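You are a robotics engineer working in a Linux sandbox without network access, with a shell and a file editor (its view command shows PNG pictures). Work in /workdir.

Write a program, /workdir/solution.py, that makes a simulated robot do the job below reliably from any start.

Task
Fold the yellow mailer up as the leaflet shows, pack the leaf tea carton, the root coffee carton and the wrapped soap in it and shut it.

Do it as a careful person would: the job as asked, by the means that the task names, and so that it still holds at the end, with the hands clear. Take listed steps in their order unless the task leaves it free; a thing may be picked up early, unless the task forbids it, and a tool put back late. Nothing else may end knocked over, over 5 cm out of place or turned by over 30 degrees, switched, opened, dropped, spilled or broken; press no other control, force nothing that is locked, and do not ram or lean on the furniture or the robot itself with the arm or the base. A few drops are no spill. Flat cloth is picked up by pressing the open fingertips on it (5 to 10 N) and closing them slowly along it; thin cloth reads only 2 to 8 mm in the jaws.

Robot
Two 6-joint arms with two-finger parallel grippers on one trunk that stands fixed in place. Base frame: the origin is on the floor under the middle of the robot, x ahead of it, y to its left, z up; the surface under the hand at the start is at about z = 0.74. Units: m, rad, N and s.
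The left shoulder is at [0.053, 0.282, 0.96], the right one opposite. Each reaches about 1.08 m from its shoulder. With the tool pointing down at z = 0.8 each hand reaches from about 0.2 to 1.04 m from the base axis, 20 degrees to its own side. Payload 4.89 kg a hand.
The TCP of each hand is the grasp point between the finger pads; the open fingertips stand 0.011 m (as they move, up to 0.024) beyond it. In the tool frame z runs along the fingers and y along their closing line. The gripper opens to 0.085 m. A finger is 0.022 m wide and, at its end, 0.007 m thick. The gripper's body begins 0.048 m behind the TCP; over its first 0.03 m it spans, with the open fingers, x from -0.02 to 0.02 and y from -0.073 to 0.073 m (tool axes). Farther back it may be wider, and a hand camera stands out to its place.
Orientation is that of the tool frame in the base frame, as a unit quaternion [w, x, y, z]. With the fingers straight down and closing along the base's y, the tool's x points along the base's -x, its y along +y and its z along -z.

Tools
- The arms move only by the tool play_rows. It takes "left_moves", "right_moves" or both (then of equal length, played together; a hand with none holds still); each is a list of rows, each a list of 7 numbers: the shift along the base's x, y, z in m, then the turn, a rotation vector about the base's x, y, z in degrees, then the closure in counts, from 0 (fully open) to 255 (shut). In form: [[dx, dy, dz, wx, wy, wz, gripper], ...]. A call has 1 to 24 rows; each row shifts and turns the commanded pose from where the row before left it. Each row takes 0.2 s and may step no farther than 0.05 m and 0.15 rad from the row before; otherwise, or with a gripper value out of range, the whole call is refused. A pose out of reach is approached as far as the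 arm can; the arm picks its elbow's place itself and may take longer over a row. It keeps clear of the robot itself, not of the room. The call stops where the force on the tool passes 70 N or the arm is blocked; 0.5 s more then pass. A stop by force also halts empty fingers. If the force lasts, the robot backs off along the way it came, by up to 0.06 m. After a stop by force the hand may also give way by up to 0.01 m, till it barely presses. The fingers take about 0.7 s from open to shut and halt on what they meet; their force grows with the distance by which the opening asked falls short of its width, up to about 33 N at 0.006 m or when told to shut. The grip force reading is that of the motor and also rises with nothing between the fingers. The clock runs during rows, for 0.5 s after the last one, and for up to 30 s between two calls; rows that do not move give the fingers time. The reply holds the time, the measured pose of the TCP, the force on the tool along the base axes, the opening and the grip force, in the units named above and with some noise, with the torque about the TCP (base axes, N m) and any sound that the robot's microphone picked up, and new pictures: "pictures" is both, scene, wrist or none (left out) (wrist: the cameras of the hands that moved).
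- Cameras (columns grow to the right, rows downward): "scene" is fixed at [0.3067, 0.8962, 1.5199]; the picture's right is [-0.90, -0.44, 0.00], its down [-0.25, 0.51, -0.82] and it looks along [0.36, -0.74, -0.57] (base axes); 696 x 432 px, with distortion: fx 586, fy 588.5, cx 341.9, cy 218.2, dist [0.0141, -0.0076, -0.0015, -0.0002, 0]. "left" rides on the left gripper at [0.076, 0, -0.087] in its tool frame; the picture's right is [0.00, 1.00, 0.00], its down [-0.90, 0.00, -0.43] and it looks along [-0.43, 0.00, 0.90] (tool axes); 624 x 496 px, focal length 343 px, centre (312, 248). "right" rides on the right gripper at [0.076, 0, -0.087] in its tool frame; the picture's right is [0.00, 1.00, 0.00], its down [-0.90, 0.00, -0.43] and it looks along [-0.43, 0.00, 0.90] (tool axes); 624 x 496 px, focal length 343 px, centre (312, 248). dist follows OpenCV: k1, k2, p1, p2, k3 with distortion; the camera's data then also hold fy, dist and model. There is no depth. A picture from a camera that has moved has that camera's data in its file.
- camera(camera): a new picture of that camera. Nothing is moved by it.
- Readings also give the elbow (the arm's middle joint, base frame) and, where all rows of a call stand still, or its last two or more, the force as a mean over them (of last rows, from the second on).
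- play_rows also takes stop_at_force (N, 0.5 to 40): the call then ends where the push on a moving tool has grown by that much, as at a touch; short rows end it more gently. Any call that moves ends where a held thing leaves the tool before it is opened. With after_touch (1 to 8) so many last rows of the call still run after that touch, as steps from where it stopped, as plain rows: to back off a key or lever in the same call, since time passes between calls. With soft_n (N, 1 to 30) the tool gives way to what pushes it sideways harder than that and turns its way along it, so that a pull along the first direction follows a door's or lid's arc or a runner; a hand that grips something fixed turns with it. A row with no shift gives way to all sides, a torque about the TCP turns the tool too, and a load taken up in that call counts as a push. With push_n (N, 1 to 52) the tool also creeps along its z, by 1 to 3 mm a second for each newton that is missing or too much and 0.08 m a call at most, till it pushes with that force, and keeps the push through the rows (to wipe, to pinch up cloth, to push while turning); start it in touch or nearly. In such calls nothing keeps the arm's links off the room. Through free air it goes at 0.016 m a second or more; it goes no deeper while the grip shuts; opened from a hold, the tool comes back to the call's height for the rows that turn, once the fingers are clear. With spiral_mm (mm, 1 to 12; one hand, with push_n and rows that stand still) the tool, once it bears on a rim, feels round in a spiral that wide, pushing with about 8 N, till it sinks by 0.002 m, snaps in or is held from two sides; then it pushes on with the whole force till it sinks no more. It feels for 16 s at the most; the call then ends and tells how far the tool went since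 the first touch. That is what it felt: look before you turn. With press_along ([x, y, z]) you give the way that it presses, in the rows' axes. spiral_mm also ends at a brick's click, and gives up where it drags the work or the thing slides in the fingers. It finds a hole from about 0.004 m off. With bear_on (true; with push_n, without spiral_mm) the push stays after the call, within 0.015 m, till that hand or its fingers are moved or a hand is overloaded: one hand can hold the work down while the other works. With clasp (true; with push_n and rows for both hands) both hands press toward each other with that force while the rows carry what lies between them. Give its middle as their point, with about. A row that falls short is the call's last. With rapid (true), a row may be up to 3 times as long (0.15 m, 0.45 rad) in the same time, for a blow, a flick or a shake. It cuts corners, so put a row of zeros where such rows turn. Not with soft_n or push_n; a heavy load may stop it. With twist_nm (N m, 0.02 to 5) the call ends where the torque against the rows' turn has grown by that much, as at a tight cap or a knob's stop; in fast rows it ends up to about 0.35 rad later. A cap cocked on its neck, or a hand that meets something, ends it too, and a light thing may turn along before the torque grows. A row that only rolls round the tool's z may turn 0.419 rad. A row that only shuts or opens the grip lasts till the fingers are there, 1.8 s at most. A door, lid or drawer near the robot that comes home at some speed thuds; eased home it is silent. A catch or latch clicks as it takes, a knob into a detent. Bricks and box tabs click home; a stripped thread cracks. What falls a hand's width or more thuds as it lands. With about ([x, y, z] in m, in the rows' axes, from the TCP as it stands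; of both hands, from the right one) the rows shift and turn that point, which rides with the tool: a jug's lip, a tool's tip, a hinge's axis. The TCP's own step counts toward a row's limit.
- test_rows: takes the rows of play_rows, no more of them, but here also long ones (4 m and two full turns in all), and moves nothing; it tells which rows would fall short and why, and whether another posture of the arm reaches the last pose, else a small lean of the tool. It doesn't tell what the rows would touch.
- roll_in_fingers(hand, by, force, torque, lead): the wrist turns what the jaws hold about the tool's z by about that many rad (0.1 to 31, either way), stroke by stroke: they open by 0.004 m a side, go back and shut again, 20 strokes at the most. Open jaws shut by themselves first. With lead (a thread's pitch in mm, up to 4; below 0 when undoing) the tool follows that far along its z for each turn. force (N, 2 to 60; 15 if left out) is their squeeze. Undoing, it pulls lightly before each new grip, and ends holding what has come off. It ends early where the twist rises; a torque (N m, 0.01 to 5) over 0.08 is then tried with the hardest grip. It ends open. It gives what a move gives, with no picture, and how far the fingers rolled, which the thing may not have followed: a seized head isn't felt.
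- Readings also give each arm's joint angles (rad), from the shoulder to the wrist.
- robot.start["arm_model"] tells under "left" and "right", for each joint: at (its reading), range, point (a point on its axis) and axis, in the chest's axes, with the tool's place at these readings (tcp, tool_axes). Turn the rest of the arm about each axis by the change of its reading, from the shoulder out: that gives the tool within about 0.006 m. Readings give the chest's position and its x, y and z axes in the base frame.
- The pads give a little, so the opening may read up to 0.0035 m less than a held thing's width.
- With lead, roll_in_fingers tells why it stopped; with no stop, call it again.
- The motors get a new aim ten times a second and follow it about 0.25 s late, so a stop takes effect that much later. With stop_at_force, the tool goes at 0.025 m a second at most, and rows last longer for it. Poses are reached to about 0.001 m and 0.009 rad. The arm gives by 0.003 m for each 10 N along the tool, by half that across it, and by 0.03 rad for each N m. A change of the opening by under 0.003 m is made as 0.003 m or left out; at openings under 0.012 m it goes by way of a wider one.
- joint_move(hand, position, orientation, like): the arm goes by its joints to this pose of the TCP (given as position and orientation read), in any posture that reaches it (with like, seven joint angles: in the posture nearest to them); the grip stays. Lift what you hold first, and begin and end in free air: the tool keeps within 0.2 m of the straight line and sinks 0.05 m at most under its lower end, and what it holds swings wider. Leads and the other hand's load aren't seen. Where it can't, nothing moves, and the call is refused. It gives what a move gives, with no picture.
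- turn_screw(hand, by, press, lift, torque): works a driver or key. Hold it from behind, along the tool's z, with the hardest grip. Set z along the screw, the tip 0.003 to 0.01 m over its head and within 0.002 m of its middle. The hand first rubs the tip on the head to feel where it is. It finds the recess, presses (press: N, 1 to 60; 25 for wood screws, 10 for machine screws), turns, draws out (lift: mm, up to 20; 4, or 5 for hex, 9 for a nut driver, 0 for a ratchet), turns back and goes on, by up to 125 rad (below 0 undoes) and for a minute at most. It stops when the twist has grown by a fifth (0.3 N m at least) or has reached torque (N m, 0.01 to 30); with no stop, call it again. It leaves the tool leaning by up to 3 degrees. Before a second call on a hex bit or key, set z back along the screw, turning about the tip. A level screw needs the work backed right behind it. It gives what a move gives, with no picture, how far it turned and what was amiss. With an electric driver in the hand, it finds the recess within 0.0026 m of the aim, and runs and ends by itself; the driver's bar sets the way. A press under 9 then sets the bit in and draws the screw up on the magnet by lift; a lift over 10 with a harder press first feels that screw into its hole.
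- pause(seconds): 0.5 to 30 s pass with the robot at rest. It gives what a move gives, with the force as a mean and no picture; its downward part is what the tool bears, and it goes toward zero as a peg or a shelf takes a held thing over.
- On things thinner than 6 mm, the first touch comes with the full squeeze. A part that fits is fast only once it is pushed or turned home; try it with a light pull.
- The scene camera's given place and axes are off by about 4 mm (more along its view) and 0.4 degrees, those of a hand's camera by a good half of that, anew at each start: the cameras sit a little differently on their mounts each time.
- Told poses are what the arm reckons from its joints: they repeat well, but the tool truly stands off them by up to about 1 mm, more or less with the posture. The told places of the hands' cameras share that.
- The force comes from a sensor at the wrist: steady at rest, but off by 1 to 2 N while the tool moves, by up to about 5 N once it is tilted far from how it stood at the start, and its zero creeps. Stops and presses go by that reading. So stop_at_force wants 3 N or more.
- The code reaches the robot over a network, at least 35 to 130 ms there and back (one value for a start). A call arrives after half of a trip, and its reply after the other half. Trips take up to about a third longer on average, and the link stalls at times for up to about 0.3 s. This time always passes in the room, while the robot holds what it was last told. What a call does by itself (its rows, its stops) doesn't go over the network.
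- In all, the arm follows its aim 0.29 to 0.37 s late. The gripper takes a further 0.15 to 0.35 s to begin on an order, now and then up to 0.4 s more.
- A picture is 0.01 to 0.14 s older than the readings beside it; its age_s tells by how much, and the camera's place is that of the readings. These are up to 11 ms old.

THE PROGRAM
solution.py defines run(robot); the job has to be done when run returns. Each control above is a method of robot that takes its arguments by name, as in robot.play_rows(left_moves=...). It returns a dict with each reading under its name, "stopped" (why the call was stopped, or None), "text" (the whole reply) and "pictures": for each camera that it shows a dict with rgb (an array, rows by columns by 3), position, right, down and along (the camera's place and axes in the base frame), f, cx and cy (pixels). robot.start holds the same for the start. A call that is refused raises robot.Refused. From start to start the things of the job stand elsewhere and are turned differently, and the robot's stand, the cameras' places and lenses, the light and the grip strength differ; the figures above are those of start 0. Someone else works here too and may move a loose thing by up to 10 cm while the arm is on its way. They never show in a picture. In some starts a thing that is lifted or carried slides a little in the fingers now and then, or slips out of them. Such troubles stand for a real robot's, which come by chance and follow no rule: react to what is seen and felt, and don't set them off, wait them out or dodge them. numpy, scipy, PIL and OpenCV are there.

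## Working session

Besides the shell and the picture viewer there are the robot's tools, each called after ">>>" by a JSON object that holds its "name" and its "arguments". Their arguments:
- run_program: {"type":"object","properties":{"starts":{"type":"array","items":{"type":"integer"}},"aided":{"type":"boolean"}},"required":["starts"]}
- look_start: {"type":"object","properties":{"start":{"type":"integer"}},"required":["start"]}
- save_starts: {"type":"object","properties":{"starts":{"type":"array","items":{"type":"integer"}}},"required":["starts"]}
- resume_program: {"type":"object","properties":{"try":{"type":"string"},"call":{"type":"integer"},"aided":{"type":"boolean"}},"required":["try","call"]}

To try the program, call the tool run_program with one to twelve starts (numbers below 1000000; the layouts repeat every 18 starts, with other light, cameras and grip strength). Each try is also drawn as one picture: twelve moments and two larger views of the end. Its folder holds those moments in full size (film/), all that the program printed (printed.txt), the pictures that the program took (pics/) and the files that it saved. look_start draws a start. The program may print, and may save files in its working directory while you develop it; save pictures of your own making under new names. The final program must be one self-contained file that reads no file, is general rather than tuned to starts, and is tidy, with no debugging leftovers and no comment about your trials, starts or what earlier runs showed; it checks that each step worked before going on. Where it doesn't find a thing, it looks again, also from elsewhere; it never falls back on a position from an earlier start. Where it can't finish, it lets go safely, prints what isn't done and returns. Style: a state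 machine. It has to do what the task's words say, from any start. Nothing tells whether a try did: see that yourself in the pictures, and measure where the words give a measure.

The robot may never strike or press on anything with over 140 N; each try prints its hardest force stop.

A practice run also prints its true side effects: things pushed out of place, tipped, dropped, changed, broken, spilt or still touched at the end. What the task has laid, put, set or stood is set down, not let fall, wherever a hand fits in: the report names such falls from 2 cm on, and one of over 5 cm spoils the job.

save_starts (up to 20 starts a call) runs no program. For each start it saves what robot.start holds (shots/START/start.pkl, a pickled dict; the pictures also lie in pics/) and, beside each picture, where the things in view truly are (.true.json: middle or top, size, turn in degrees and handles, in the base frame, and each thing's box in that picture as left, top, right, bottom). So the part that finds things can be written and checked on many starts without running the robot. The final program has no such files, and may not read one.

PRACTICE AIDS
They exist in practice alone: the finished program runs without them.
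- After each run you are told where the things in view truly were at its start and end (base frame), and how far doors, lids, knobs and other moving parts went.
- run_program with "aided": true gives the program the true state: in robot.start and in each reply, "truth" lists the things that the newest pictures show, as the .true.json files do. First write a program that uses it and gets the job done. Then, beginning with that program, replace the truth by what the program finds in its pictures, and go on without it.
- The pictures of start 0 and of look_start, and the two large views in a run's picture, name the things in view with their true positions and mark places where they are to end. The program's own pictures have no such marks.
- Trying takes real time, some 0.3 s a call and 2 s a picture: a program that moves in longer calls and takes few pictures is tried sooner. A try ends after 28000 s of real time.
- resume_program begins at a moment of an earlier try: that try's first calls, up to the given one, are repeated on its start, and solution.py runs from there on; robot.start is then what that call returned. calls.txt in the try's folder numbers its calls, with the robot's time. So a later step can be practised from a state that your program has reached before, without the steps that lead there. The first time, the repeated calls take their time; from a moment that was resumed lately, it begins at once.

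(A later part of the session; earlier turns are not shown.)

View /workdir/tmp/scenes0.png

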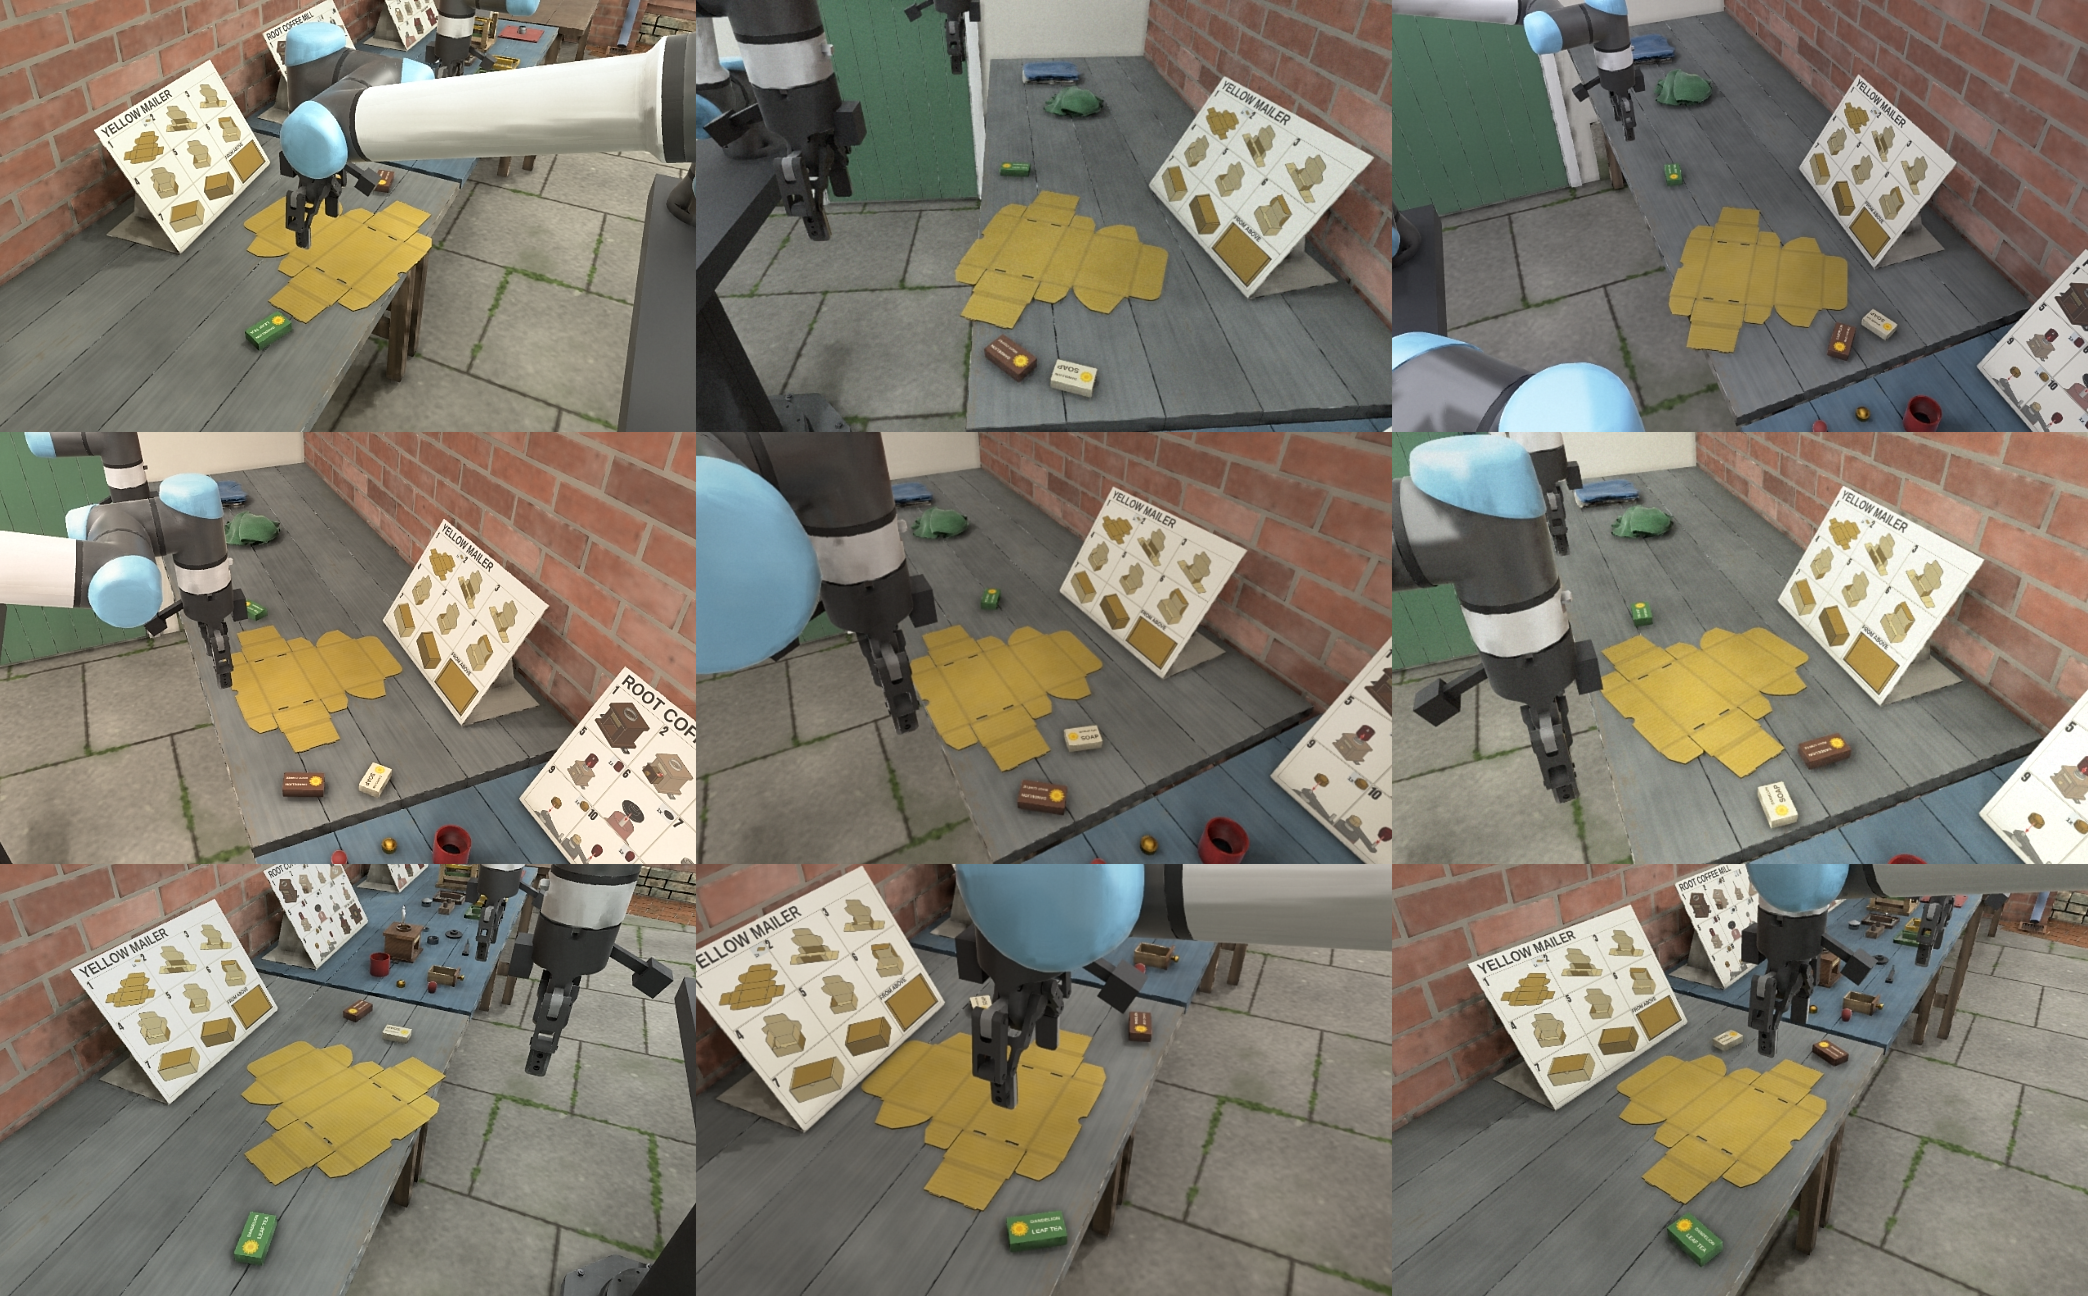

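View /workdir/tmp/scenes1.png

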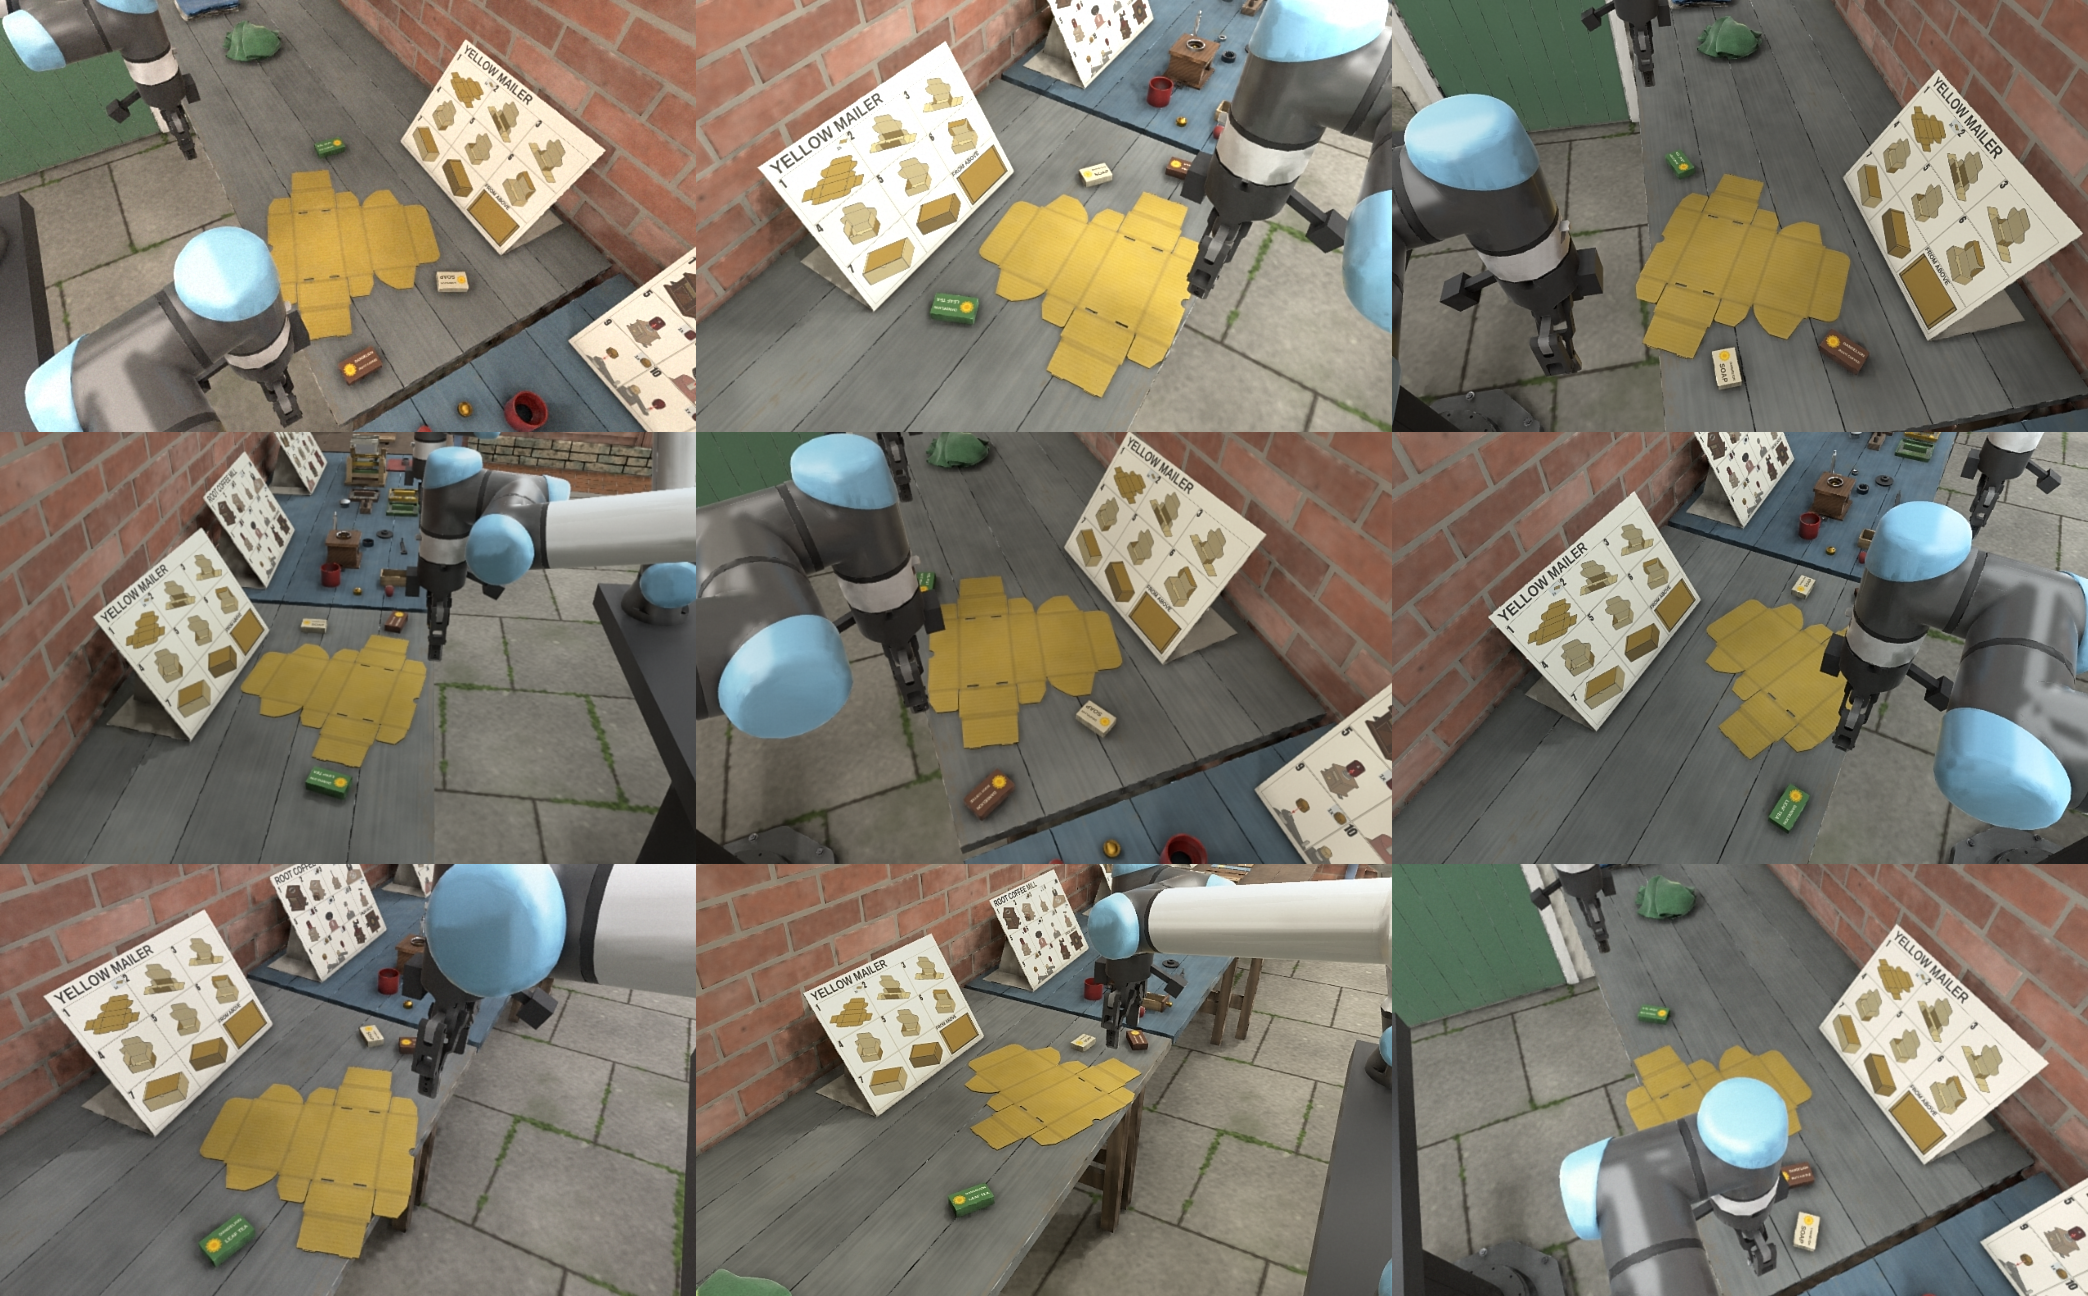

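```bash
cd /workdir && python3 -c "
import json,pickle
for s in range(18):
    T={}
    for c in ['scene','right','left']:
        for t in json.load(open(f'shots/{s}/pics/000_{c}.true.json'))['things']: T[t['name']]=t
    d=pickle.load(open(f'shots/{s}/start.pkl','rb'))
    print('---',s,d['left_position'],d['right_position'],d['chest position'],d['chest axes'][0], d['pictures']['scene']['position'], d['pictures']['left']['f'])
    for n,t in T.items():
        if 'moves' in t and n.startswith('yellow'): continue
        print('  ',n,t.get('centre',t.get('top')),t.get('size'),t.get('yaw'))
    print('  parts:',[n[14:] for n,t in T.items() if 'moves' in t and n.startswith('yellow')])
"
```

```text
--- 0 [0.6563, 0.2543, 1.0006] [0.638, -0.3171, 0.9873] [0.0001, 0.0, 0.9598] [1.0, -0.0004, 0.0] [0.3067 0.8962 1.5199] 343.0
   yellow mailer [0.706, -0.007, 0.741] [0.196, 0.108, 0.003] -101.0
   leaf tea carton [0.751, 0.276, 0.75] [0.075, 0.042, 0.02] 69.0
   yellow mailer inside [0.71, -0.007, 0.743] [0.152, 0.081] -101.0
   root coffee carton [0.77, -0.295, 0.75] [0.075, 0.042, 0.02] -79.0
   wrapped soap [0.885, -0.233, 0.749] [0.062, 0.04, 0.018] 38.0
   crank knob [0.722, -0.475, 0.754] [0.025, 0.025, 0.029] -90.0
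   mill drawer [0.703, -0.555, 0.758] [0.058, 0.098, 0.036] -90.0
  parts: ['right inner wall', 'left inner wall', 'left front ear', 'left wall top', 'right wall top', 'left outer wall', 'right outer wall', 'right front ear', 'right back ear']
--- 1 [0.6201, 0.2604, 1.0526] [0.5165, -0.306, 1.0496] [-0.0, -0.0001, 0.96] [1.0, 0.0, 0.0] [ 0.7294 -0.7884  1.3438] 343.0
   yellow mailer [0.756, 0.015, 0.741] [0.196, 0.108, 0.003] -112.0
   leaf tea carton [0.734, 0.343, 0.75] [0.075, 0.042, 0.02] -10.0
   yellow mailer inside [0.76, 0.013, 0.743] [0.152, 0.081] -112.0
   root coffee carton [0.711, -0.279, 0.75] [0.075, 0.042, 0.02] 135.0
   wrapped soap [0.805, -0.323, 0.749] [0.062, 0.04, 0.018] 159.0
   crank knob [0.772, -0.475, 0.754] [0.025, 0.025, 0.029] -90.0
  parts: ['left front ear', 'right inner wall', 'left wall top', 'left inner wall', 'front wall', 'left outer wall', 'right wall top', 'right front ear', 'right outer wall', 'left back ear']
--- 2 [0.6274, 0.3672, 1.0185] [0.4066, -0.5811, 1.1307] [-0.0002, 0.0, 0.9599] [1.0, -0.0004, 0.0] [ 0.4265 -0.7751  1.7203] 343.0
   yellow mailer [0.771, 0.112, 0.741] [0.196, 0.108, 0.003] -121.0
   leaf tea carton [0.767, 0.505, 0.75] [0.075, 0.042, 0.02] 77.0
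   yellow mailer inside [0.774, 0.11, 0.743] [0.152, 0.081] -121.0
   root coffee carton [0.908, -0.17, 0.75] [0.075, 0.042, 0.02] 47.0
   wrapped soap [1.003, -0.162, 0.749] [0.062, 0.04, 0.018] 113.0
  parts: ['left front ear', 'front wall', 'left outer wall', 'left wall top', 'left inner wall', 'right front ear', 'left back ear']
--- 3 [0.5382, 0.1574, 1.0217] [0.6056, -0.2938, 1.0214] [-0.0, 0.0, 0.9598] [1.0, -0.0004, 0.0] [ 0.5206 -1.0551  1.5892] 343.0
   yellow mailer [0.772, -0.034, 0.741] [0.196, 0.108, 0.003] -88.0
   leaf tea carton [0.78, 0.272, 0.75] [0.075, 0.042, 0.02] -63.0
   yellow mailer inside [0.776, -0.034, 0.743] [0.152, 0.081] -88.0
   root coffee carton [0.719, -0.35, 0.75] [0.075, 0.042, 0.02] 158.0
   wrapped soap [0.848, -0.388, 0.749] [0.062, 0.04, 0.018] -139.0
   crank knob [0.722, -0.525, 0.754] [0.025, 0.025, 0.029] -90.0
  parts: ['right front ear', 'left front ear', 'right inner wall', 'right wall top', 'right outer wall', 'left inner wall', 'left wall top', 'left outer wall', 'front wall', 'right back ear']
--- 4 [0.4957, 0.336, 1.0622] [0.5299, -0.1836, 1.0548] [0.0, 0.0001, 0.96] [1.0, -0.0004, 0.0] [ 0.5065 -0.5577  1.3744] 343.0
   yellow mailer [0.714, 0.123, 0.741] [0.196, 0.108, 0.003] -88.0
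   leaf tea carton [0.867, 0.416, 0.75] [0.075, 0.042, 0.02] -123.0
   yellow mailer inside [0.718, 0.123, 0.743] [0.152, 0.081] -88.0
   root coffee carton [0.709, -0.184, 0.75] [0.075, 0.042, 0.02] 143.0
   wrapped soap [0.832, -0.109, 0.749] [0.062, 0.04, 0.018] -17.0
   crank knob [0.722, -0.325, 0.754] [0.025, 0.025, 0.029] -90.0
   mill drawer [0.703, -0.405, 0.758] [0.058, 0.098, 0.036] -90.0
  parts: ['left front ear', 'right front ear', 'right inner wall', 'left inner wall', 'left wall top', 'right wall top', 'left outer wall', 'right outer wall', 'front wall']
--- 5 [0.6067, 0.1611, 1.0151] [0.5454, -0.3177, 0.9775] [-0.0, -0.0, 0.9601] [1.0, 0.0, 0.0] [ 0.5734 -0.7139  1.3526] 343.0
   yellow mailer [0.76, 0.003, 0.741] [0.196, 0.108, 0.003] -72.0
   leaf tea carton [0.758, 0.307, 0.75] [0.075, 0.042, 0.02] -98.0
   yellow mailer inside [0.764, 0.004, 0.743] [0.152, 0.081] -72.0
   root coffee carton [0.929, -0.232, 0.75] [0.075, 0.042, 0.02] 178.0
   wrapped soap [0.811, -0.297, 0.749] [0.062, 0.04, 0.018] 84.0
   crank knob [0.722, -0.425, 0.754] [0.025, 0.025, 0.029] -90.0
   mill drawer [0.703, -0.505, 0.758] [0.058, 0.098, 0.036] -90.0
   knurled nut [0.812, -0.425, 0.748] [0.025, 0.025, 0.017] -90.0
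  parts: ['left front ear', 'left inner wall', 'left wall top', 'left outer wall', 'left back ear', 'front wall', 'right front ear', 'back wall']
--- 6 [0.4814, 0.3643, 1.0706] [0.6165, -0.0713, 0.9972] [0.0001, 0.0001, 0.9601] [1.0, -0.0004, 0.0] [0.5005 0.8959 1.3921] 343.0
   yellow mailer [0.776, 0.22, 0.741] [0.196, 0.108, 0.003] -115.0
   leaf tea carton [0.798, 0.549, 0.75] [0.075, 0.042, 0.02] -77.0
   yellow mailer inside [0.78, 0.218, 0.743] [0.152, 0.081] -115.0
   root coffee carton [0.914, -0.135, 0.75] [0.075, 0.042, 0.02] -103.0
   wrapped soap [0.787, -0.072, 0.749] [0.062, 0.04, 0.018] 2.0
   crank knob [0.772, -0.325, 0.754] [0.025, 0.025, 0.029] -90.0
   knurled nut [0.862, -0.325, 0.748] [0.025, 0.025, 0.017] -90.0
  parts: ['right inner wall', 'right wall top', 'right outer wall', 'right front ear', 'right back ear', 'right lid wing', 'front wall', 'left front ear', 'back wall']
--- 7 [0.6317, 0.2546, 1.0719] [0.6416, -0.3712, 0.9974] [0.0001, -0.0001, 0.96] [1.0, 0.0, 0.0] [0.4507 0.6268 1.3929] 343.0
   yellow mailer [0.782, -0.031, 0.741] [0.196, 0.108, 0.003] -90.0
   leaf tea carton [0.649, 0.2, 0.75] [0.075, 0.042, 0.02] -147.0
   yellow mailer inside [0.786, -0.031, 0.743] [0.152, 0.081] -90.0
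   root coffee carton [0.659, -0.32, 0.75] [0.075, 0.042, 0.02] -73.0
   wrapped soap [0.975, -0.256, 0.749] [0.062, 0.04, 0.018] -53.0
   crank knob [0.722, -0.525, 0.754] [0.025, 0.025, 0.029] -90.0
   knurled nut [0.812, -0.525, 0.748] [0.025, 0.025, 0.017] -90.0
   mill drawer [0.703, -0.605, 0.758] [0.058, 0.098, 0.036] -90.0
  parts: ['right inner wall', 'right wall top', 'right front ear', 'right outer wall', 'left inner wall', 'left front ear', 'left wall top', 'left outer wall']
--- 8 [0.6159, 0.2052, 1.0517] [0.5272, -0.1901, 1.0373] [0.0, -0.0001, 0.9601] [1.0, -0.0004, 0.0] [0.3921 0.7279 1.3744] 343.0
   yellow mailer [0.754, 0.049, 0.741] [0.196, 0.108, 0.003] -97.0
   leaf tea carton [0.681, 0.331, 0.75] [0.075, 0.042, 0.02] 164.0
   yellow mailer inside [0.758, 0.048, 0.743] [0.152, 0.081] -97.0
   root coffee carton [0.694, -0.244, 0.75] [0.075, 0.042, 0.02] 153.0
   wrapped soap [0.922, -0.177, 0.749] [0.062, 0.04, 0.018] 75.0
  parts: ['left front ear', 'left outer wall', 'front wall', 'left wall top', 'right front ear', 'left inner wall', 'right inner wall', 'right wall top', 'right outer wall', 'left back ear', 'back wall']
--- 9 [0.5484, 0.3046, 1.0024] [0.5286, -0.1871, 0.9994] [-0.0001, 0.0001, 0.9597] [1.0, -0.0004, 0.0] [ 0.5322 -0.3689  1.5684] 343.0
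   yellow mailer [0.736, 0.125, 0.741] [0.196, 0.108, 0.003] -111.0
   leaf tea carton [0.9, 0.383, 0.75] [0.075, 0.042, 0.02] 174.0
   yellow mailer inside [0.74, 0.123, 0.743] [0.152, 0.081] -111.0
   root coffee carton [0.682, -0.168, 0.75] [0.075, 0.042, 0.02] 1.0
   wrapped soap [0.947, -0.106, 0.749] [0.062, 0.04, 0.018] 152.0
   crank knob [0.722, -0.325, 0.754] [0.025, 0.025, 0.029] -90.0
   mill drawer [0.703, -0.405, 0.758] [0.058, 0.098, 0.036] -90.0
  parts: ['left front ear', 'right inner wall', 'front wall', 'right wall top', 'left outer wall', 'right front ear', 'right outer wall', 'left wall top', 'left inner wall']
--- 10 [0.6359, 0.3028, 1.0717] [0.6384, -0.2118, 1.0561] [0.0, 0.0001, 0.9601] [1.0, -0.0004, 0.0] [0.6159 0.6993 1.5323] 343.0
   yellow mailer [0.772, 0.152, 0.741] [0.196, 0.108, 0.003] -85.0
   leaf tea carton [0.992, 0.375, 0.75] [0.075, 0.042, 0.02] 24.0
   yellow mailer inside [0.776, 0.153, 0.743] [0.152, 0.081] -85.0
   root coffee carton [0.789, -0.168, 0.75] [0.075, 0.042, 0.02] -173.0
   wrapped soap [0.947, -0.05, 0.749] [0.062, 0.04, 0.018] -126.0
   crank knob [0.772, -0.325, 0.754] [0.025, 0.025, 0.029] -90.0
   mill drawer [0.753, -0.405, 0.758] [0.058, 0.098, 0.036] -90.0
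   knurled nut [0.862, -0.325, 0.748] [0.025, 0.025, 0.017] -90.0
  parts: ['left front ear', 'left wall top', 'left outer wall', 'left inner wall', 'front wall', 'right inner wall', 'left back ear', 'right front ear']
--- 11 [0.6946, 0.3428, 1.0314] [0.5747, -0.1861, 1.0304] [0.0, 0.0001, 0.96] [1.0, -0.0004, 0.0] [ 0.7139 -0.4848  1.5329] 343.0
   yellow mailer [0.77, 0.107, 0.741] [0.196, 0.108, 0.003] -118.0
   leaf tea carton [0.735, 0.371, 0.75] [0.075, 0.042, 0.02] 110.0
   yellow mailer inside [0.773, 0.105, 0.743] [0.152, 0.081] -118.0
   root coffee carton [0.964, -0.152, 0.75] [0.075, 0.042, 0.02] -48.0
   wrapped soap [0.759, -0.144, 0.749] [0.062, 0.04, 0.018] -89.0
  parts: ['left front ear', 'right inner wall', 'left wall top', 'left inner wall', 'left outer wall', 'right wall top', 'front wall', 'right outer wall', 'right front ear', 'right back ear', 'left back ear']
--- 12 [0.6204, 0.116, 1.0213] [0.6432, -0.4791, 0.9918] [-0.0, 0.0001, 0.96] [1.0, -0.0004, 0.0] [0.6682 0.9364 1.5532] 343.0
   yellow mailer [0.746, -0.083, 0.741] [0.196, 0.108, 0.003] -100.0
   leaf tea carton [0.788, 0.2, 0.75] [0.075, 0.042, 0.02] -14.0
   yellow mailer inside [0.75, -0.084, 0.743] [0.152, 0.081] -100.0
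   root coffee carton [0.694, -0.37, 0.75] [0.075, 0.042, 0.02] 76.0
   wrapped soap [0.904, -0.327, 0.749] [0.062, 0.04, 0.018] -179.0
   crank knob [0.722, -0.525, 0.754] [0.025, 0.025, 0.029] -90.0
   mill drawer [0.703, -0.605, 0.758] [0.058, 0.098, 0.036] -90.0
   knurled nut [0.812, -0.525, 0.748] [0.025, 0.025, 0.017] -90.0
   mill hopper [0.897, -0.58, 0.765] [0.058, 0.058, 0.05] -90.0
  parts: ['left front ear', 'left wall top', 'left inner wall', 'left outer wall', 'right inner wall', 'front wall', 'right wall top']
--- 13 [0.6667, 0.2493, 1.0425] [0.6014, -0.1635, 1.0096] [-0.0, -0.0, 0.96] [1.0, -0.0004, 0.0] [ 0.623  -0.5758  1.4983] 343.0
   yellow mailer [0.746, 0.081, 0.741] [0.196, 0.108, 0.003] -104.0
   leaf tea carton [0.669, 0.309, 0.75] [0.075, 0.042, 0.02] 71.0
   yellow mailer inside [0.75, 0.08, 0.743] [0.152, 0.081] -104.0
   root coffee carton [0.664, -0.228, 0.75] [0.075, 0.042, 0.02] -154.0
   wrapped soap [0.887, -0.157, 0.749] [0.062, 0.04, 0.018] 119.0
   crank knob [0.722, -0.375, 0.754] [0.025, 0.025, 0.029] -90.0
  parts: ['right inner wall', 'right wall top', 'left front ear', 'right front ear', 'right outer wall', 'left outer wall', 'left wall top', 'left inner wall', 'front wall', 'right back ear']
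--- 14 [0.6639, 0.26, 1.0496] [0.5759, -0.2428, 1.0488] [-0.0002, -0.0002, 0.9598] [1.0, -0.0004, 0.0] [0.6741 0.6106 1.5771] 343.0
   yellow mailer [0.767, 0.013, 0.741] [0.196, 0.108, 0.003] -114.0
   leaf tea carton [0.71, 0.298, 0.75] [0.075, 0.042, 0.02] 81.0
   yellow mailer inside [0.771, 0.011, 0.743] [0.152, 0.081] -114.0
   root coffee carton [0.721, -0.274, 0.75] [0.075, 0.042, 0.02] -60.0
   wrapped soap [0.881, -0.254, 0.749] [0.062, 0.04, 0.018] -94.0
   crank knob [0.772, -0.425, 0.754] [0.025, 0.025, 0.029] -90.0
  parts: ['left front ear', 'right inner wall', 'right wall top', 'right front ear', 'left inner wall', 'left wall top', 'right outer wall', 'left outer wall', 'front wall', 'right back ear']
--- 15 [0.5319, 0.1762, 1.0659] [0.6881, -0.3484, 1.0417] [-0.0, 0.0, 0.9599] [1.0, -0.0004, 0.0] [0.4162 0.6229 1.4128] 343.0
   yellow mailer [0.704, 0.074, 0.741] [0.196, 0.108, 0.003] -71.0
   leaf tea carton [0.772, 0.347, 0.75] [0.075, 0.042, 0.02] -105.0
   yellow mailer inside [0.707, 0.075, 0.743] [0.152, 0.081] -71.0
   root coffee carton [0.721, -0.262, 0.75] [0.075, 0.042, 0.02] -152.0
   wrapped soap [0.829, -0.247, 0.749] [0.062, 0.04, 0.018] 138.0
   crank knob [0.722, -0.425, 0.754] [0.025, 0.025, 0.029] -90.0
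   knurled nut [0.812, -0.425, 0.748] [0.025, 0.025, 0.017] -90.0
   mill drawer [0.703, -0.505, 0.758] [0.058, 0.098, 0.036] -90.0
   mill hopper [0.897, -0.48, 0.765] [0.058, 0.058, 0.05] -90.0
  parts: ['left front ear', 'left wall top', 'left outer wall', 'left inner wall', 'front wall', 'left back ear', 'right inner wall']
--- 16 [0.5488, 0.1129, 1.0433] [0.7096, -0.3671, 1.0356] [-0.0, 0.0002, 0.9602] [1.0, -0.0004, 0.0] [0.2534 0.9699 1.5283] 343.0
   yellow mailer [0.734, -0.038, 0.741] [0.196, 0.108, 0.003] -111.0
   leaf tea carton [0.732, 0.34, 0.75] [0.075, 0.042, 0.02] -123.0
   yellow mailer inside [0.738, -0.039, 0.743] [0.152, 0.081] -111.0
   root coffee carton [0.674, -0.37, 0.75] [0.075, 0.042, 0.02] 125.0
   wrapped soap [0.795, -0.288, 0.749] [0.062, 0.04, 0.018] -99.0
   crank knob [0.722, -0.525, 0.754] [0.025, 0.025, 0.029] -90.0
   knurled nut [0.812, -0.525, 0.748] [0.025, 0.025, 0.017] -90.0
   mill drawer [0.703, -0.605, 0.758] [0.058, 0.098, 0.036] -90.0
  parts: ['right inner wall', 'left front ear', 'front wall', 'right wall top', 'right back ear', 'right outer wall', 'right lid wing', 'left outer wall']
--- 17 [0.6669, 0.3176, 1.0332] [0.6881, -0.3331, 1.0053] [0.0, -0.0, 0.96] [1.0, -0.0004, 0.0] [ 0.5941 -0.5091  1.6217] 343.0
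   yellow mailer [0.728, -0.003, 0.741] [0.196, 0.108, 0.003] -84.0
   leaf tea carton [0.75, 0.333, 0.75] [0.075, 0.042, 0.02] 145.0
   yellow mailer inside [0.732, -0.003, 0.743] [0.152, 0.081] -84.0
   root coffee carton [0.865, -0.213, 0.75] [0.075, 0.042, 0.02] -11.0
   wrapped soap [0.835, -0.32, 0.749] [0.062, 0.04, 0.018] -129.0
   crank knob [0.772, -0.475, 0.754] [0.025, 0.025, 0.029] -90.0
   knurled nut [0.862, -0.475, 0.748] [0.025, 0.025, 0.017] -90.0
   mill drawer [0.753, -0.555, 0.758] [0.058, 0.098, 0.036] -90.0
  parts: ['right inner wall', 'right wall top', 'left inner wall', 'right front ear', 'left wall top', 'right outer wall', 'left outer wall', 'left front ear']
```

```bash
cd /workdir && mkdir -p dev && cat > dev/base0.py <<'EOF'
import numpy as np, cv2, json, pickle
from scipy.spatial.transform import Rotation as Rot
DOWN = np.diag([-1.,1.,-1.])
def rot(axis,deg): return Rot.from_rotvec(np.radians(deg)*np.array(axis,float)/np.linalg.norm(axis)).as_matrix()
def q2R(q): return Rot.from_quat([q[1],q[2],q[3],q[0]]).as_matrix()
class Arms:
    def __init__(s,robot):
        s.robot=robot; s.last=robot.start
        s.p={h:np.array(s.last[h+'_position']) for h in ('left','right')}
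        s.R={h:q2R(s.last[h+'_orientation']) for h in ('left','right')}
        s.g={h:int(np.clip(round(255*(1-s.last[h+'_width']/0.085)),0,255)) for h in ('left','right')}
    def go(s,step=0.045,turn=0.14,**kw):
        tg={h:kw.pop(h) for h in ('left','right') if h in kw}
        n=1
        for h,(p,R,g) in tg.items():
            n=max(n,int(np.ceil(np.linalg.norm(np.array(p)-s.p[h])/step)),int(np.ceil(Rot.from_matrix(R@s.R[h].T).magnitude()/turn)))
        rows={h:[list((np.array(p)-s.p[h])/n)+list(np.degrees(Rot.from_matrix(R@s.R[h].T).as_rotvec())/n)+[g]]*n for h,(p,R,g) in tg.items()}
        for i in range(0,n,24):
            k=dict(kw)
            if i+24<n: k.pop('pictures',None)
            s.last=s.robot.play_rows(**{h+'_moves':[[float(x) for x in r] for r in rows[h][i:i+24]] for h in rows},**k)
            if s.last['stopped']: break
        for h,(p,R,g) in tg.items():
            s.p[h]=np.array(p,float); s.R[h]=R; s.g[h]=g
            if s.last['stopped']:
                s.p[h]=np.array(s.last[h+'_position']); s.R[h]=q2R(s.last[h+'_orientation'])
        return s.last
EOF
cat dev/base0.py > solution.py; cat >> solution.py <<'EOF'
def run(robot):
    A=Arms(robot)
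    print(robot.start.get('truth'))
    print([m for m in dir(robot) if not m.startswith('_')])
    r=A.go(left=([0.6,0.45,1.05],DOWN,0),right=([0.98,-0.03,1.0],rot([0,1,0],-25)@DOWN,0),pictures='both')
    print(r['text'])
    r=A.go(right=([0.86,-0.02,1.08],rot([0,1,0],25)@DOWN,0),pictures='wrist')
    print(r['text']); pickle.dump(r,open('top1.pkl','wb'))
    r=A.go(right=([0.95,-0.04,0.93],rot([0,1,0],25)@DOWN,0),pictures='wrist')
    pickle.dump(r,open('top2.pkl','wb'))
    r=A.go(right=([0.75,-0.12,0.88],rot([0,1,0],25)@DOWN,0),pictures='wrist')
    pickle.dump(r,open('top3.pkl','wb'))
    r=A.go(right=([0.78,0.1,0.88],rot([0,1,0],25)@DOWN,0),pictures='wrist')
    pickle.dump(r,open('top4.pkl','wb'))
    r=A.go(right=([0.47,0.0,0.80],rot([0,1,0],-45)@DOWN,0),pictures='both')
    print(r['text'])
    pickle.dump(r,open('low.pkl','wb'))
EOF
```

```text
(no output)
```

>>> {"name": "run_program", "arguments": {"starts": [0], "aided": true}}

```text
start 0: the program ran to its end; ended at 13 s after 6 calls; force stops 0; side effects: none; picture: runs/002_start0/film.png
truly, at the start (base frame, m): yellow mailer middle [0.706, -0.007, 0.741], turned -101.0 degrees; leaf tea carton middle [0.751, 0.276, 0.75], turned 69.0 degrees; yellow mailer inside top [0.71, -0.007, 0.743], turned -101.0 degrees; root coffee carton middle [0.77, -0.295, 0.75], turned -79.0 degrees; wrapped soap middle [0.885, -0.233, 0.749], turned 38.0 degrees; yellow mailer right inner wall middle [0.667, -0.199, 0.741], turned to 0.0 degrees (shut 90.0, open 0.0); yellow mailer left inner wall middle [0.745, 0.186, 0.741], turned to 0.0 degrees (shut 90.0, open 0.0); yellow mailer left front ear middle [0.648, 0.126, 0.741], turned to -0.0 degrees (shut 90.0, open 0.0); yellow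 mailer left wall top middle [0.739, 0.153, 0.741], turned to 0.0 degrees (shut 90.0, open 0.0); yellow mailer right wall top middle [0.674, -0.166, 0.741], turned to 0.0 degrees (shut 90.0, open 0.0); crank knob middle [0.722, -0.475, 0.754], turned -90.0 degrees; yellow mailer left outer wall middle [0.732, 0.12, 0.741], turned to -0.0 degrees (shut 90.0, open 0.0); yellow mailer right outer wall middle [0.68, -0.133, 0.741], turned to -0.0 degrees (shut 90.0, open 0.0); yellow mailer right front ear middle [0.601, -0.106, 0.741], turned to -0.0 degrees (shut 90.0, open 0.0); yellow mailer right back ear middle [0.764, -0.139, 0.741], turned to 0.0 degrees (shut 90.0, open 0.0); mill drawer middle [0.703, -0.555, 0.758], turned -90.0 degrees
truly, at the end (base frame, m): yellow mailer middle [0.706, -0.007, 0.741], turned -101.0 degrees; leaf tea carton middle [0.751, 0.276, 0.75], turned 69.0 degrees; yellow mailer inside top [0.71, -0.007, 0.743], turned -101.0 degrees; root coffee carton middle [0.77, -0.295, 0.75], turned -79.0 degrees; wrapped soap middle [0.885, -0.233, 0.749], turned 38.0 degrees; yellow mailer front wall middle [0.624, 0.01, 0.741], turned to -0.0 degrees (shut 90.0, open 0.0); yellow mailer right front ear middle [0.601, -0.106, 0.741], turned to -0.0 degrees (shut 90.0, open 0.0); yellow mailer left front ear middle [0.648, 0.126, 0.741], turned to -0.0 degrees (shut 90.0, open 0.0); yellow mailer right outer wall middle [0.68, -0.133, 0.741], turned to -0.0 degrees (shut 90.0, open 0.0); yellow mailer right wall top middle [0.674, -0.166, 0.741], turned to 0.0 degrees (shut 90.0, open 0.0); yellow mailer right inner wall middle [0.667, -0.199, 0.741], turned to 0.0 degrees (shut 90.0, open 0.0); yellow mailer left outer wall middle [0.732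, 0.12, 0.741], turned to -0.0 degrees (shut 90.0, open 0.0); yellow mailer left wall top middle [0.739, 0.153, 0.741], turned to 0.0 degrees (shut 90.0, open 0.0); yellow mailer back wall middle [0.789, -0.023, 0.741], turned to -0.0 degrees (shut 90.0, open 0.0); yellow mailer right back ear middle [0.764, -0.139, 0.741], turned to 0.0 degrees (shut 90.0, open 0.0); yellow mailer left inner wall middle [0.745, 0.186, 0.741], turned to 0.0 degrees (shut 90.0, open 0.0)
truly, parts that move: yellow mailer right inner wall turns from 90 (shut) to 0 (open) degrees: 0 at the start, 0 to 0 on the way, 0 at the end; yellow mailer left inner wall turns from 90 (shut) to 0 (open) degrees: 0 at the start, 0 to 0 on the way, 0 at the end; yellow mailer left front ear turns from 90 (shut) to 0 (open) degrees: -0 at the start, -0 to -0 on the way, -0 at the end; yellow mailer left wall top turns from 90 (shut) to 0 (open) degrees: 0 at the start, 0 to 0 on the way, 0 at the end; yellow mailer right wall top turns from 90 (shut) to 0 (open) degrees: 0 at the start, 0 to 0 on the way, 0 at the end; yellow mailer left outer wall turns from 90 (shut) to 0 (open) degrees: -0 at the start, -0 to -0 on the way, -0 at the end; yellow mailer right outer wall turns from 90 (shut) to 0 (open) degrees: -0 at the start, -0 to -0 on the way, -0 at the end; yellow mailer right front ear turns from 90 (shut) to 0 (open) degrees: -0 at the start, -0 to -0 on the way, -0 at the end
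53
left_gripper_force: 0.0
left_joint angles: [-0.307, 0.101, 0.0, 1.703, 1.805, 1.569, -0.307]
left_elbow: [0.1031, 0.426, 1.383]
right_position: [0.9629, -0.0433, 0.9988]
right_orientation: [0.208, 0.0, 0.978, -0.002]
right_force: [0.9, -0.1, 0.0]
right_torque: [0.01, 0.09, 0.02]
right_width: 0.0853
right_gripper_force: 0.1
right_joint angles: [0.286, 1.286, 0.0, 0.024, 1.712, 1.689, 0.264]
right_elbow: [0.4488, -0.298, 1.08]
right hand out of reach, approached as far as the arm can: row 10 (row 10: joint 3 at its end (1 is at the shoulder); short by 0.022 m and 0.017 rad)
left joints allow a turn about the tool's z of: [2.618, -3.316]
right joints allow a turn about the tool's z of: [2.793, -3.316]
chest position: [0.0001, 0.0, 0.9598]
chest axes: [[1.0, 0.0001, 0.0], [-0.0001, 1.0, 0.0], [0.0, 0.0, 1.0]]
clock: 3.7
left_position: [0.6001, 0.45, 1.0497]
left_orientation: [0.0, 0.0, 1.0, 0.0]
left_force: [0.0, -0.1, -0.1]
left_torque: [0.01, 0.01, 0.01]
left_width: 0.0853
left_gripper_force: 0.0
left_joint angles: [-0.305, 0.101, 0.0, 1.703, 1.805, 1.571, -0.307]
left_elbow: [0.1031, 0.426, 1.383]
right_position: [0.96, -0.0445, 1.0007]
right_orientation: [0.201, 0.001, 0.98, 0.001]
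right_force: [1.3, -0.7, -0.1]
right_torque: [0.1, 0.15, 0.04]
right_width: 0.0853
right_gripper_force: 0.0
right_joint angles: [0.284, 1.276, 0.0, 0.033, 1.7, 1.682, 0.265]
right_elbow: [0.448, -0.299, 1.0829]
right hand out of reach, approached as far as the arm can: row 1 (row 1: joint 3 at its end (1 is at the shoulder); short by 0.017 m and 0.105 rad)
right joints allow a turn about the tool's z of: [2.793, -3.316]
chest position: [0.0001, 0.0, 0.9598]
chest axes: [[1.0, 0.0, 0.0], [0.0, 1.0, 0.0], [0.0, 0.0, 1.0]]
clock: 13.1
left_position: [0.6002, 0.45, 1.0496]
left_orientation: [0.0, 0.0, 1.0, 0.0]
left_force: [-0.1, -0.1, -0.5]
left_torque: [0.01, -0.01, 0.01]
left_width: 0.0853
left_gripper_force: 0.0
left_joint angles: [-0.305, 0.101, 0.0, 1.703, 1.805, 1.571, -0.307]
left_elbow: [0.1031, 0.426, 1.383]
right_position: [0.4868, -0.0053, 0.8603]
right_orientation: [0.725, -0.001, 0.688, 0.003]
right_force: [0.8, 0.0, 0.0]
right_torque: [0.12, -0.02, 0.07]
right_width: 0.0853
right_gripper_force: 0.1
right_joint angles: [0.85, 1.143, 0.0, 1.861, 4.655, 2.412, -0.056]
right_elbow: [0.3101, -0.125, 1.1361]
right joints allow a turn about the tool's z of: [0.0, -2.269]
chest position: [0.0001, 0.0, 0.9598]
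chest axes: [[1.0, 0.0, 0.0], [0.0, 1.0, 0.0], [0.0, 0.0, 1.0]]
```

```bash
cd /workdir && ls -R runs/002_start0 | head -50; cat runs/002_start0/calls.txt | cut -c1-200; head -c 300 runs/002_start0/printed.txt; grep -n "^\['" runs/002_start0/printed.txt
```

```text
runs/002_start0:
calls.txt
film
film.png
low.pkl
pics
printed.txt
solution.py
top1.pkl
top2.pkl
top3.pkl
top4.pkl

runs/002_start0/film:
00_0s.png
01_0s.png
02_3s.png
03_3s.png
04_3s.png
05_10s.png
06_10s.png
07_13s.png
08_13s.png
09_13s.png
10_13s.png
11_13s.png

runs/002_start0/pics:
000_left.json
000_left.png
000_right.json
000_right.png
000_scene.json
000_scene.png
001_left.json
001_left.png
001_right.json
001_right.png
001_scene.json
001_scene.png
002_right.json
002_right.png
003_right.json
003_right.png
004_right.json
004_right.png
005_right.json
005_right.png
007_right.json
007_right.png
1 2.8 s play_rows
2 3.7 s play_rows
3 4.6 s play_rows
4 7.3 s play_rows
5 9.8 s play_rows
6 13.1 s play_rows
[{'name': 'yellow mailer', 'centre': [0.706, -0.007, 0.741], 'size': [0.196, 0.108, 0.003], 'yaw': -101.0, 'tilt': 0, 'foot_top_z': [0.74, 0.743]}, {'name': 'leaf tea carton', 'centre': [0.751, 0.276, 0.75], 'size': [0.075, 0.042, 0.02], 'yaw': 69.0, 'tilt': 0, 'foot_top_z': [0.74, 0.76]}, {'name': 2:['Refused', 'start']
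```

View /workdir/runs/002_start0/film.png

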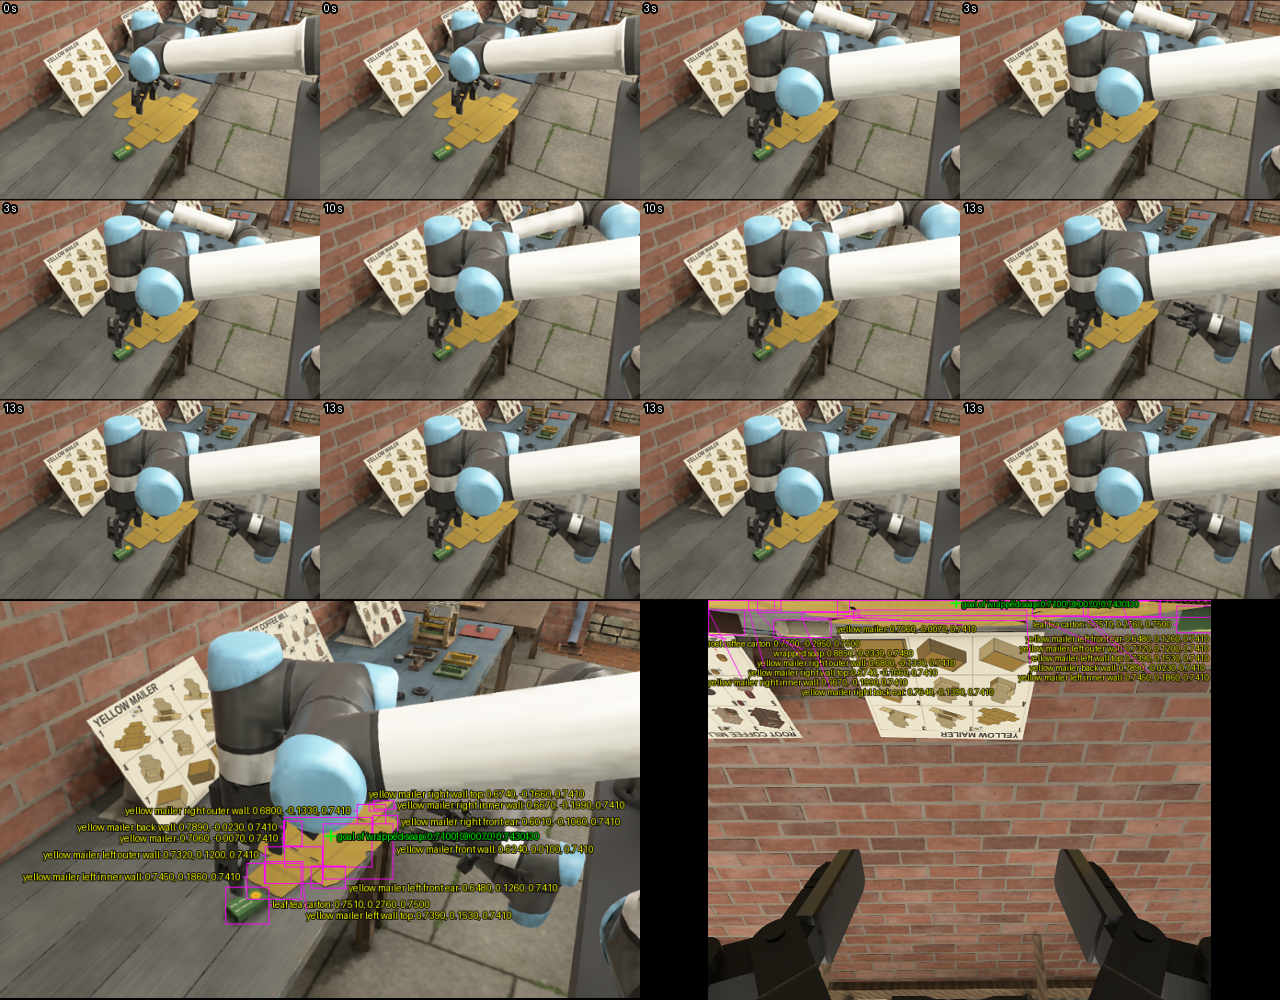

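```bash
cd /workdir && python3 -c "
from PIL import Image
a=Image.open('runs/002_start0/pics/001_right.png').rotate(180)
a.resize((1560,1240),Image.LANCZOS).save('tmp/leaf.png')
"
```

```text
(no output)
```

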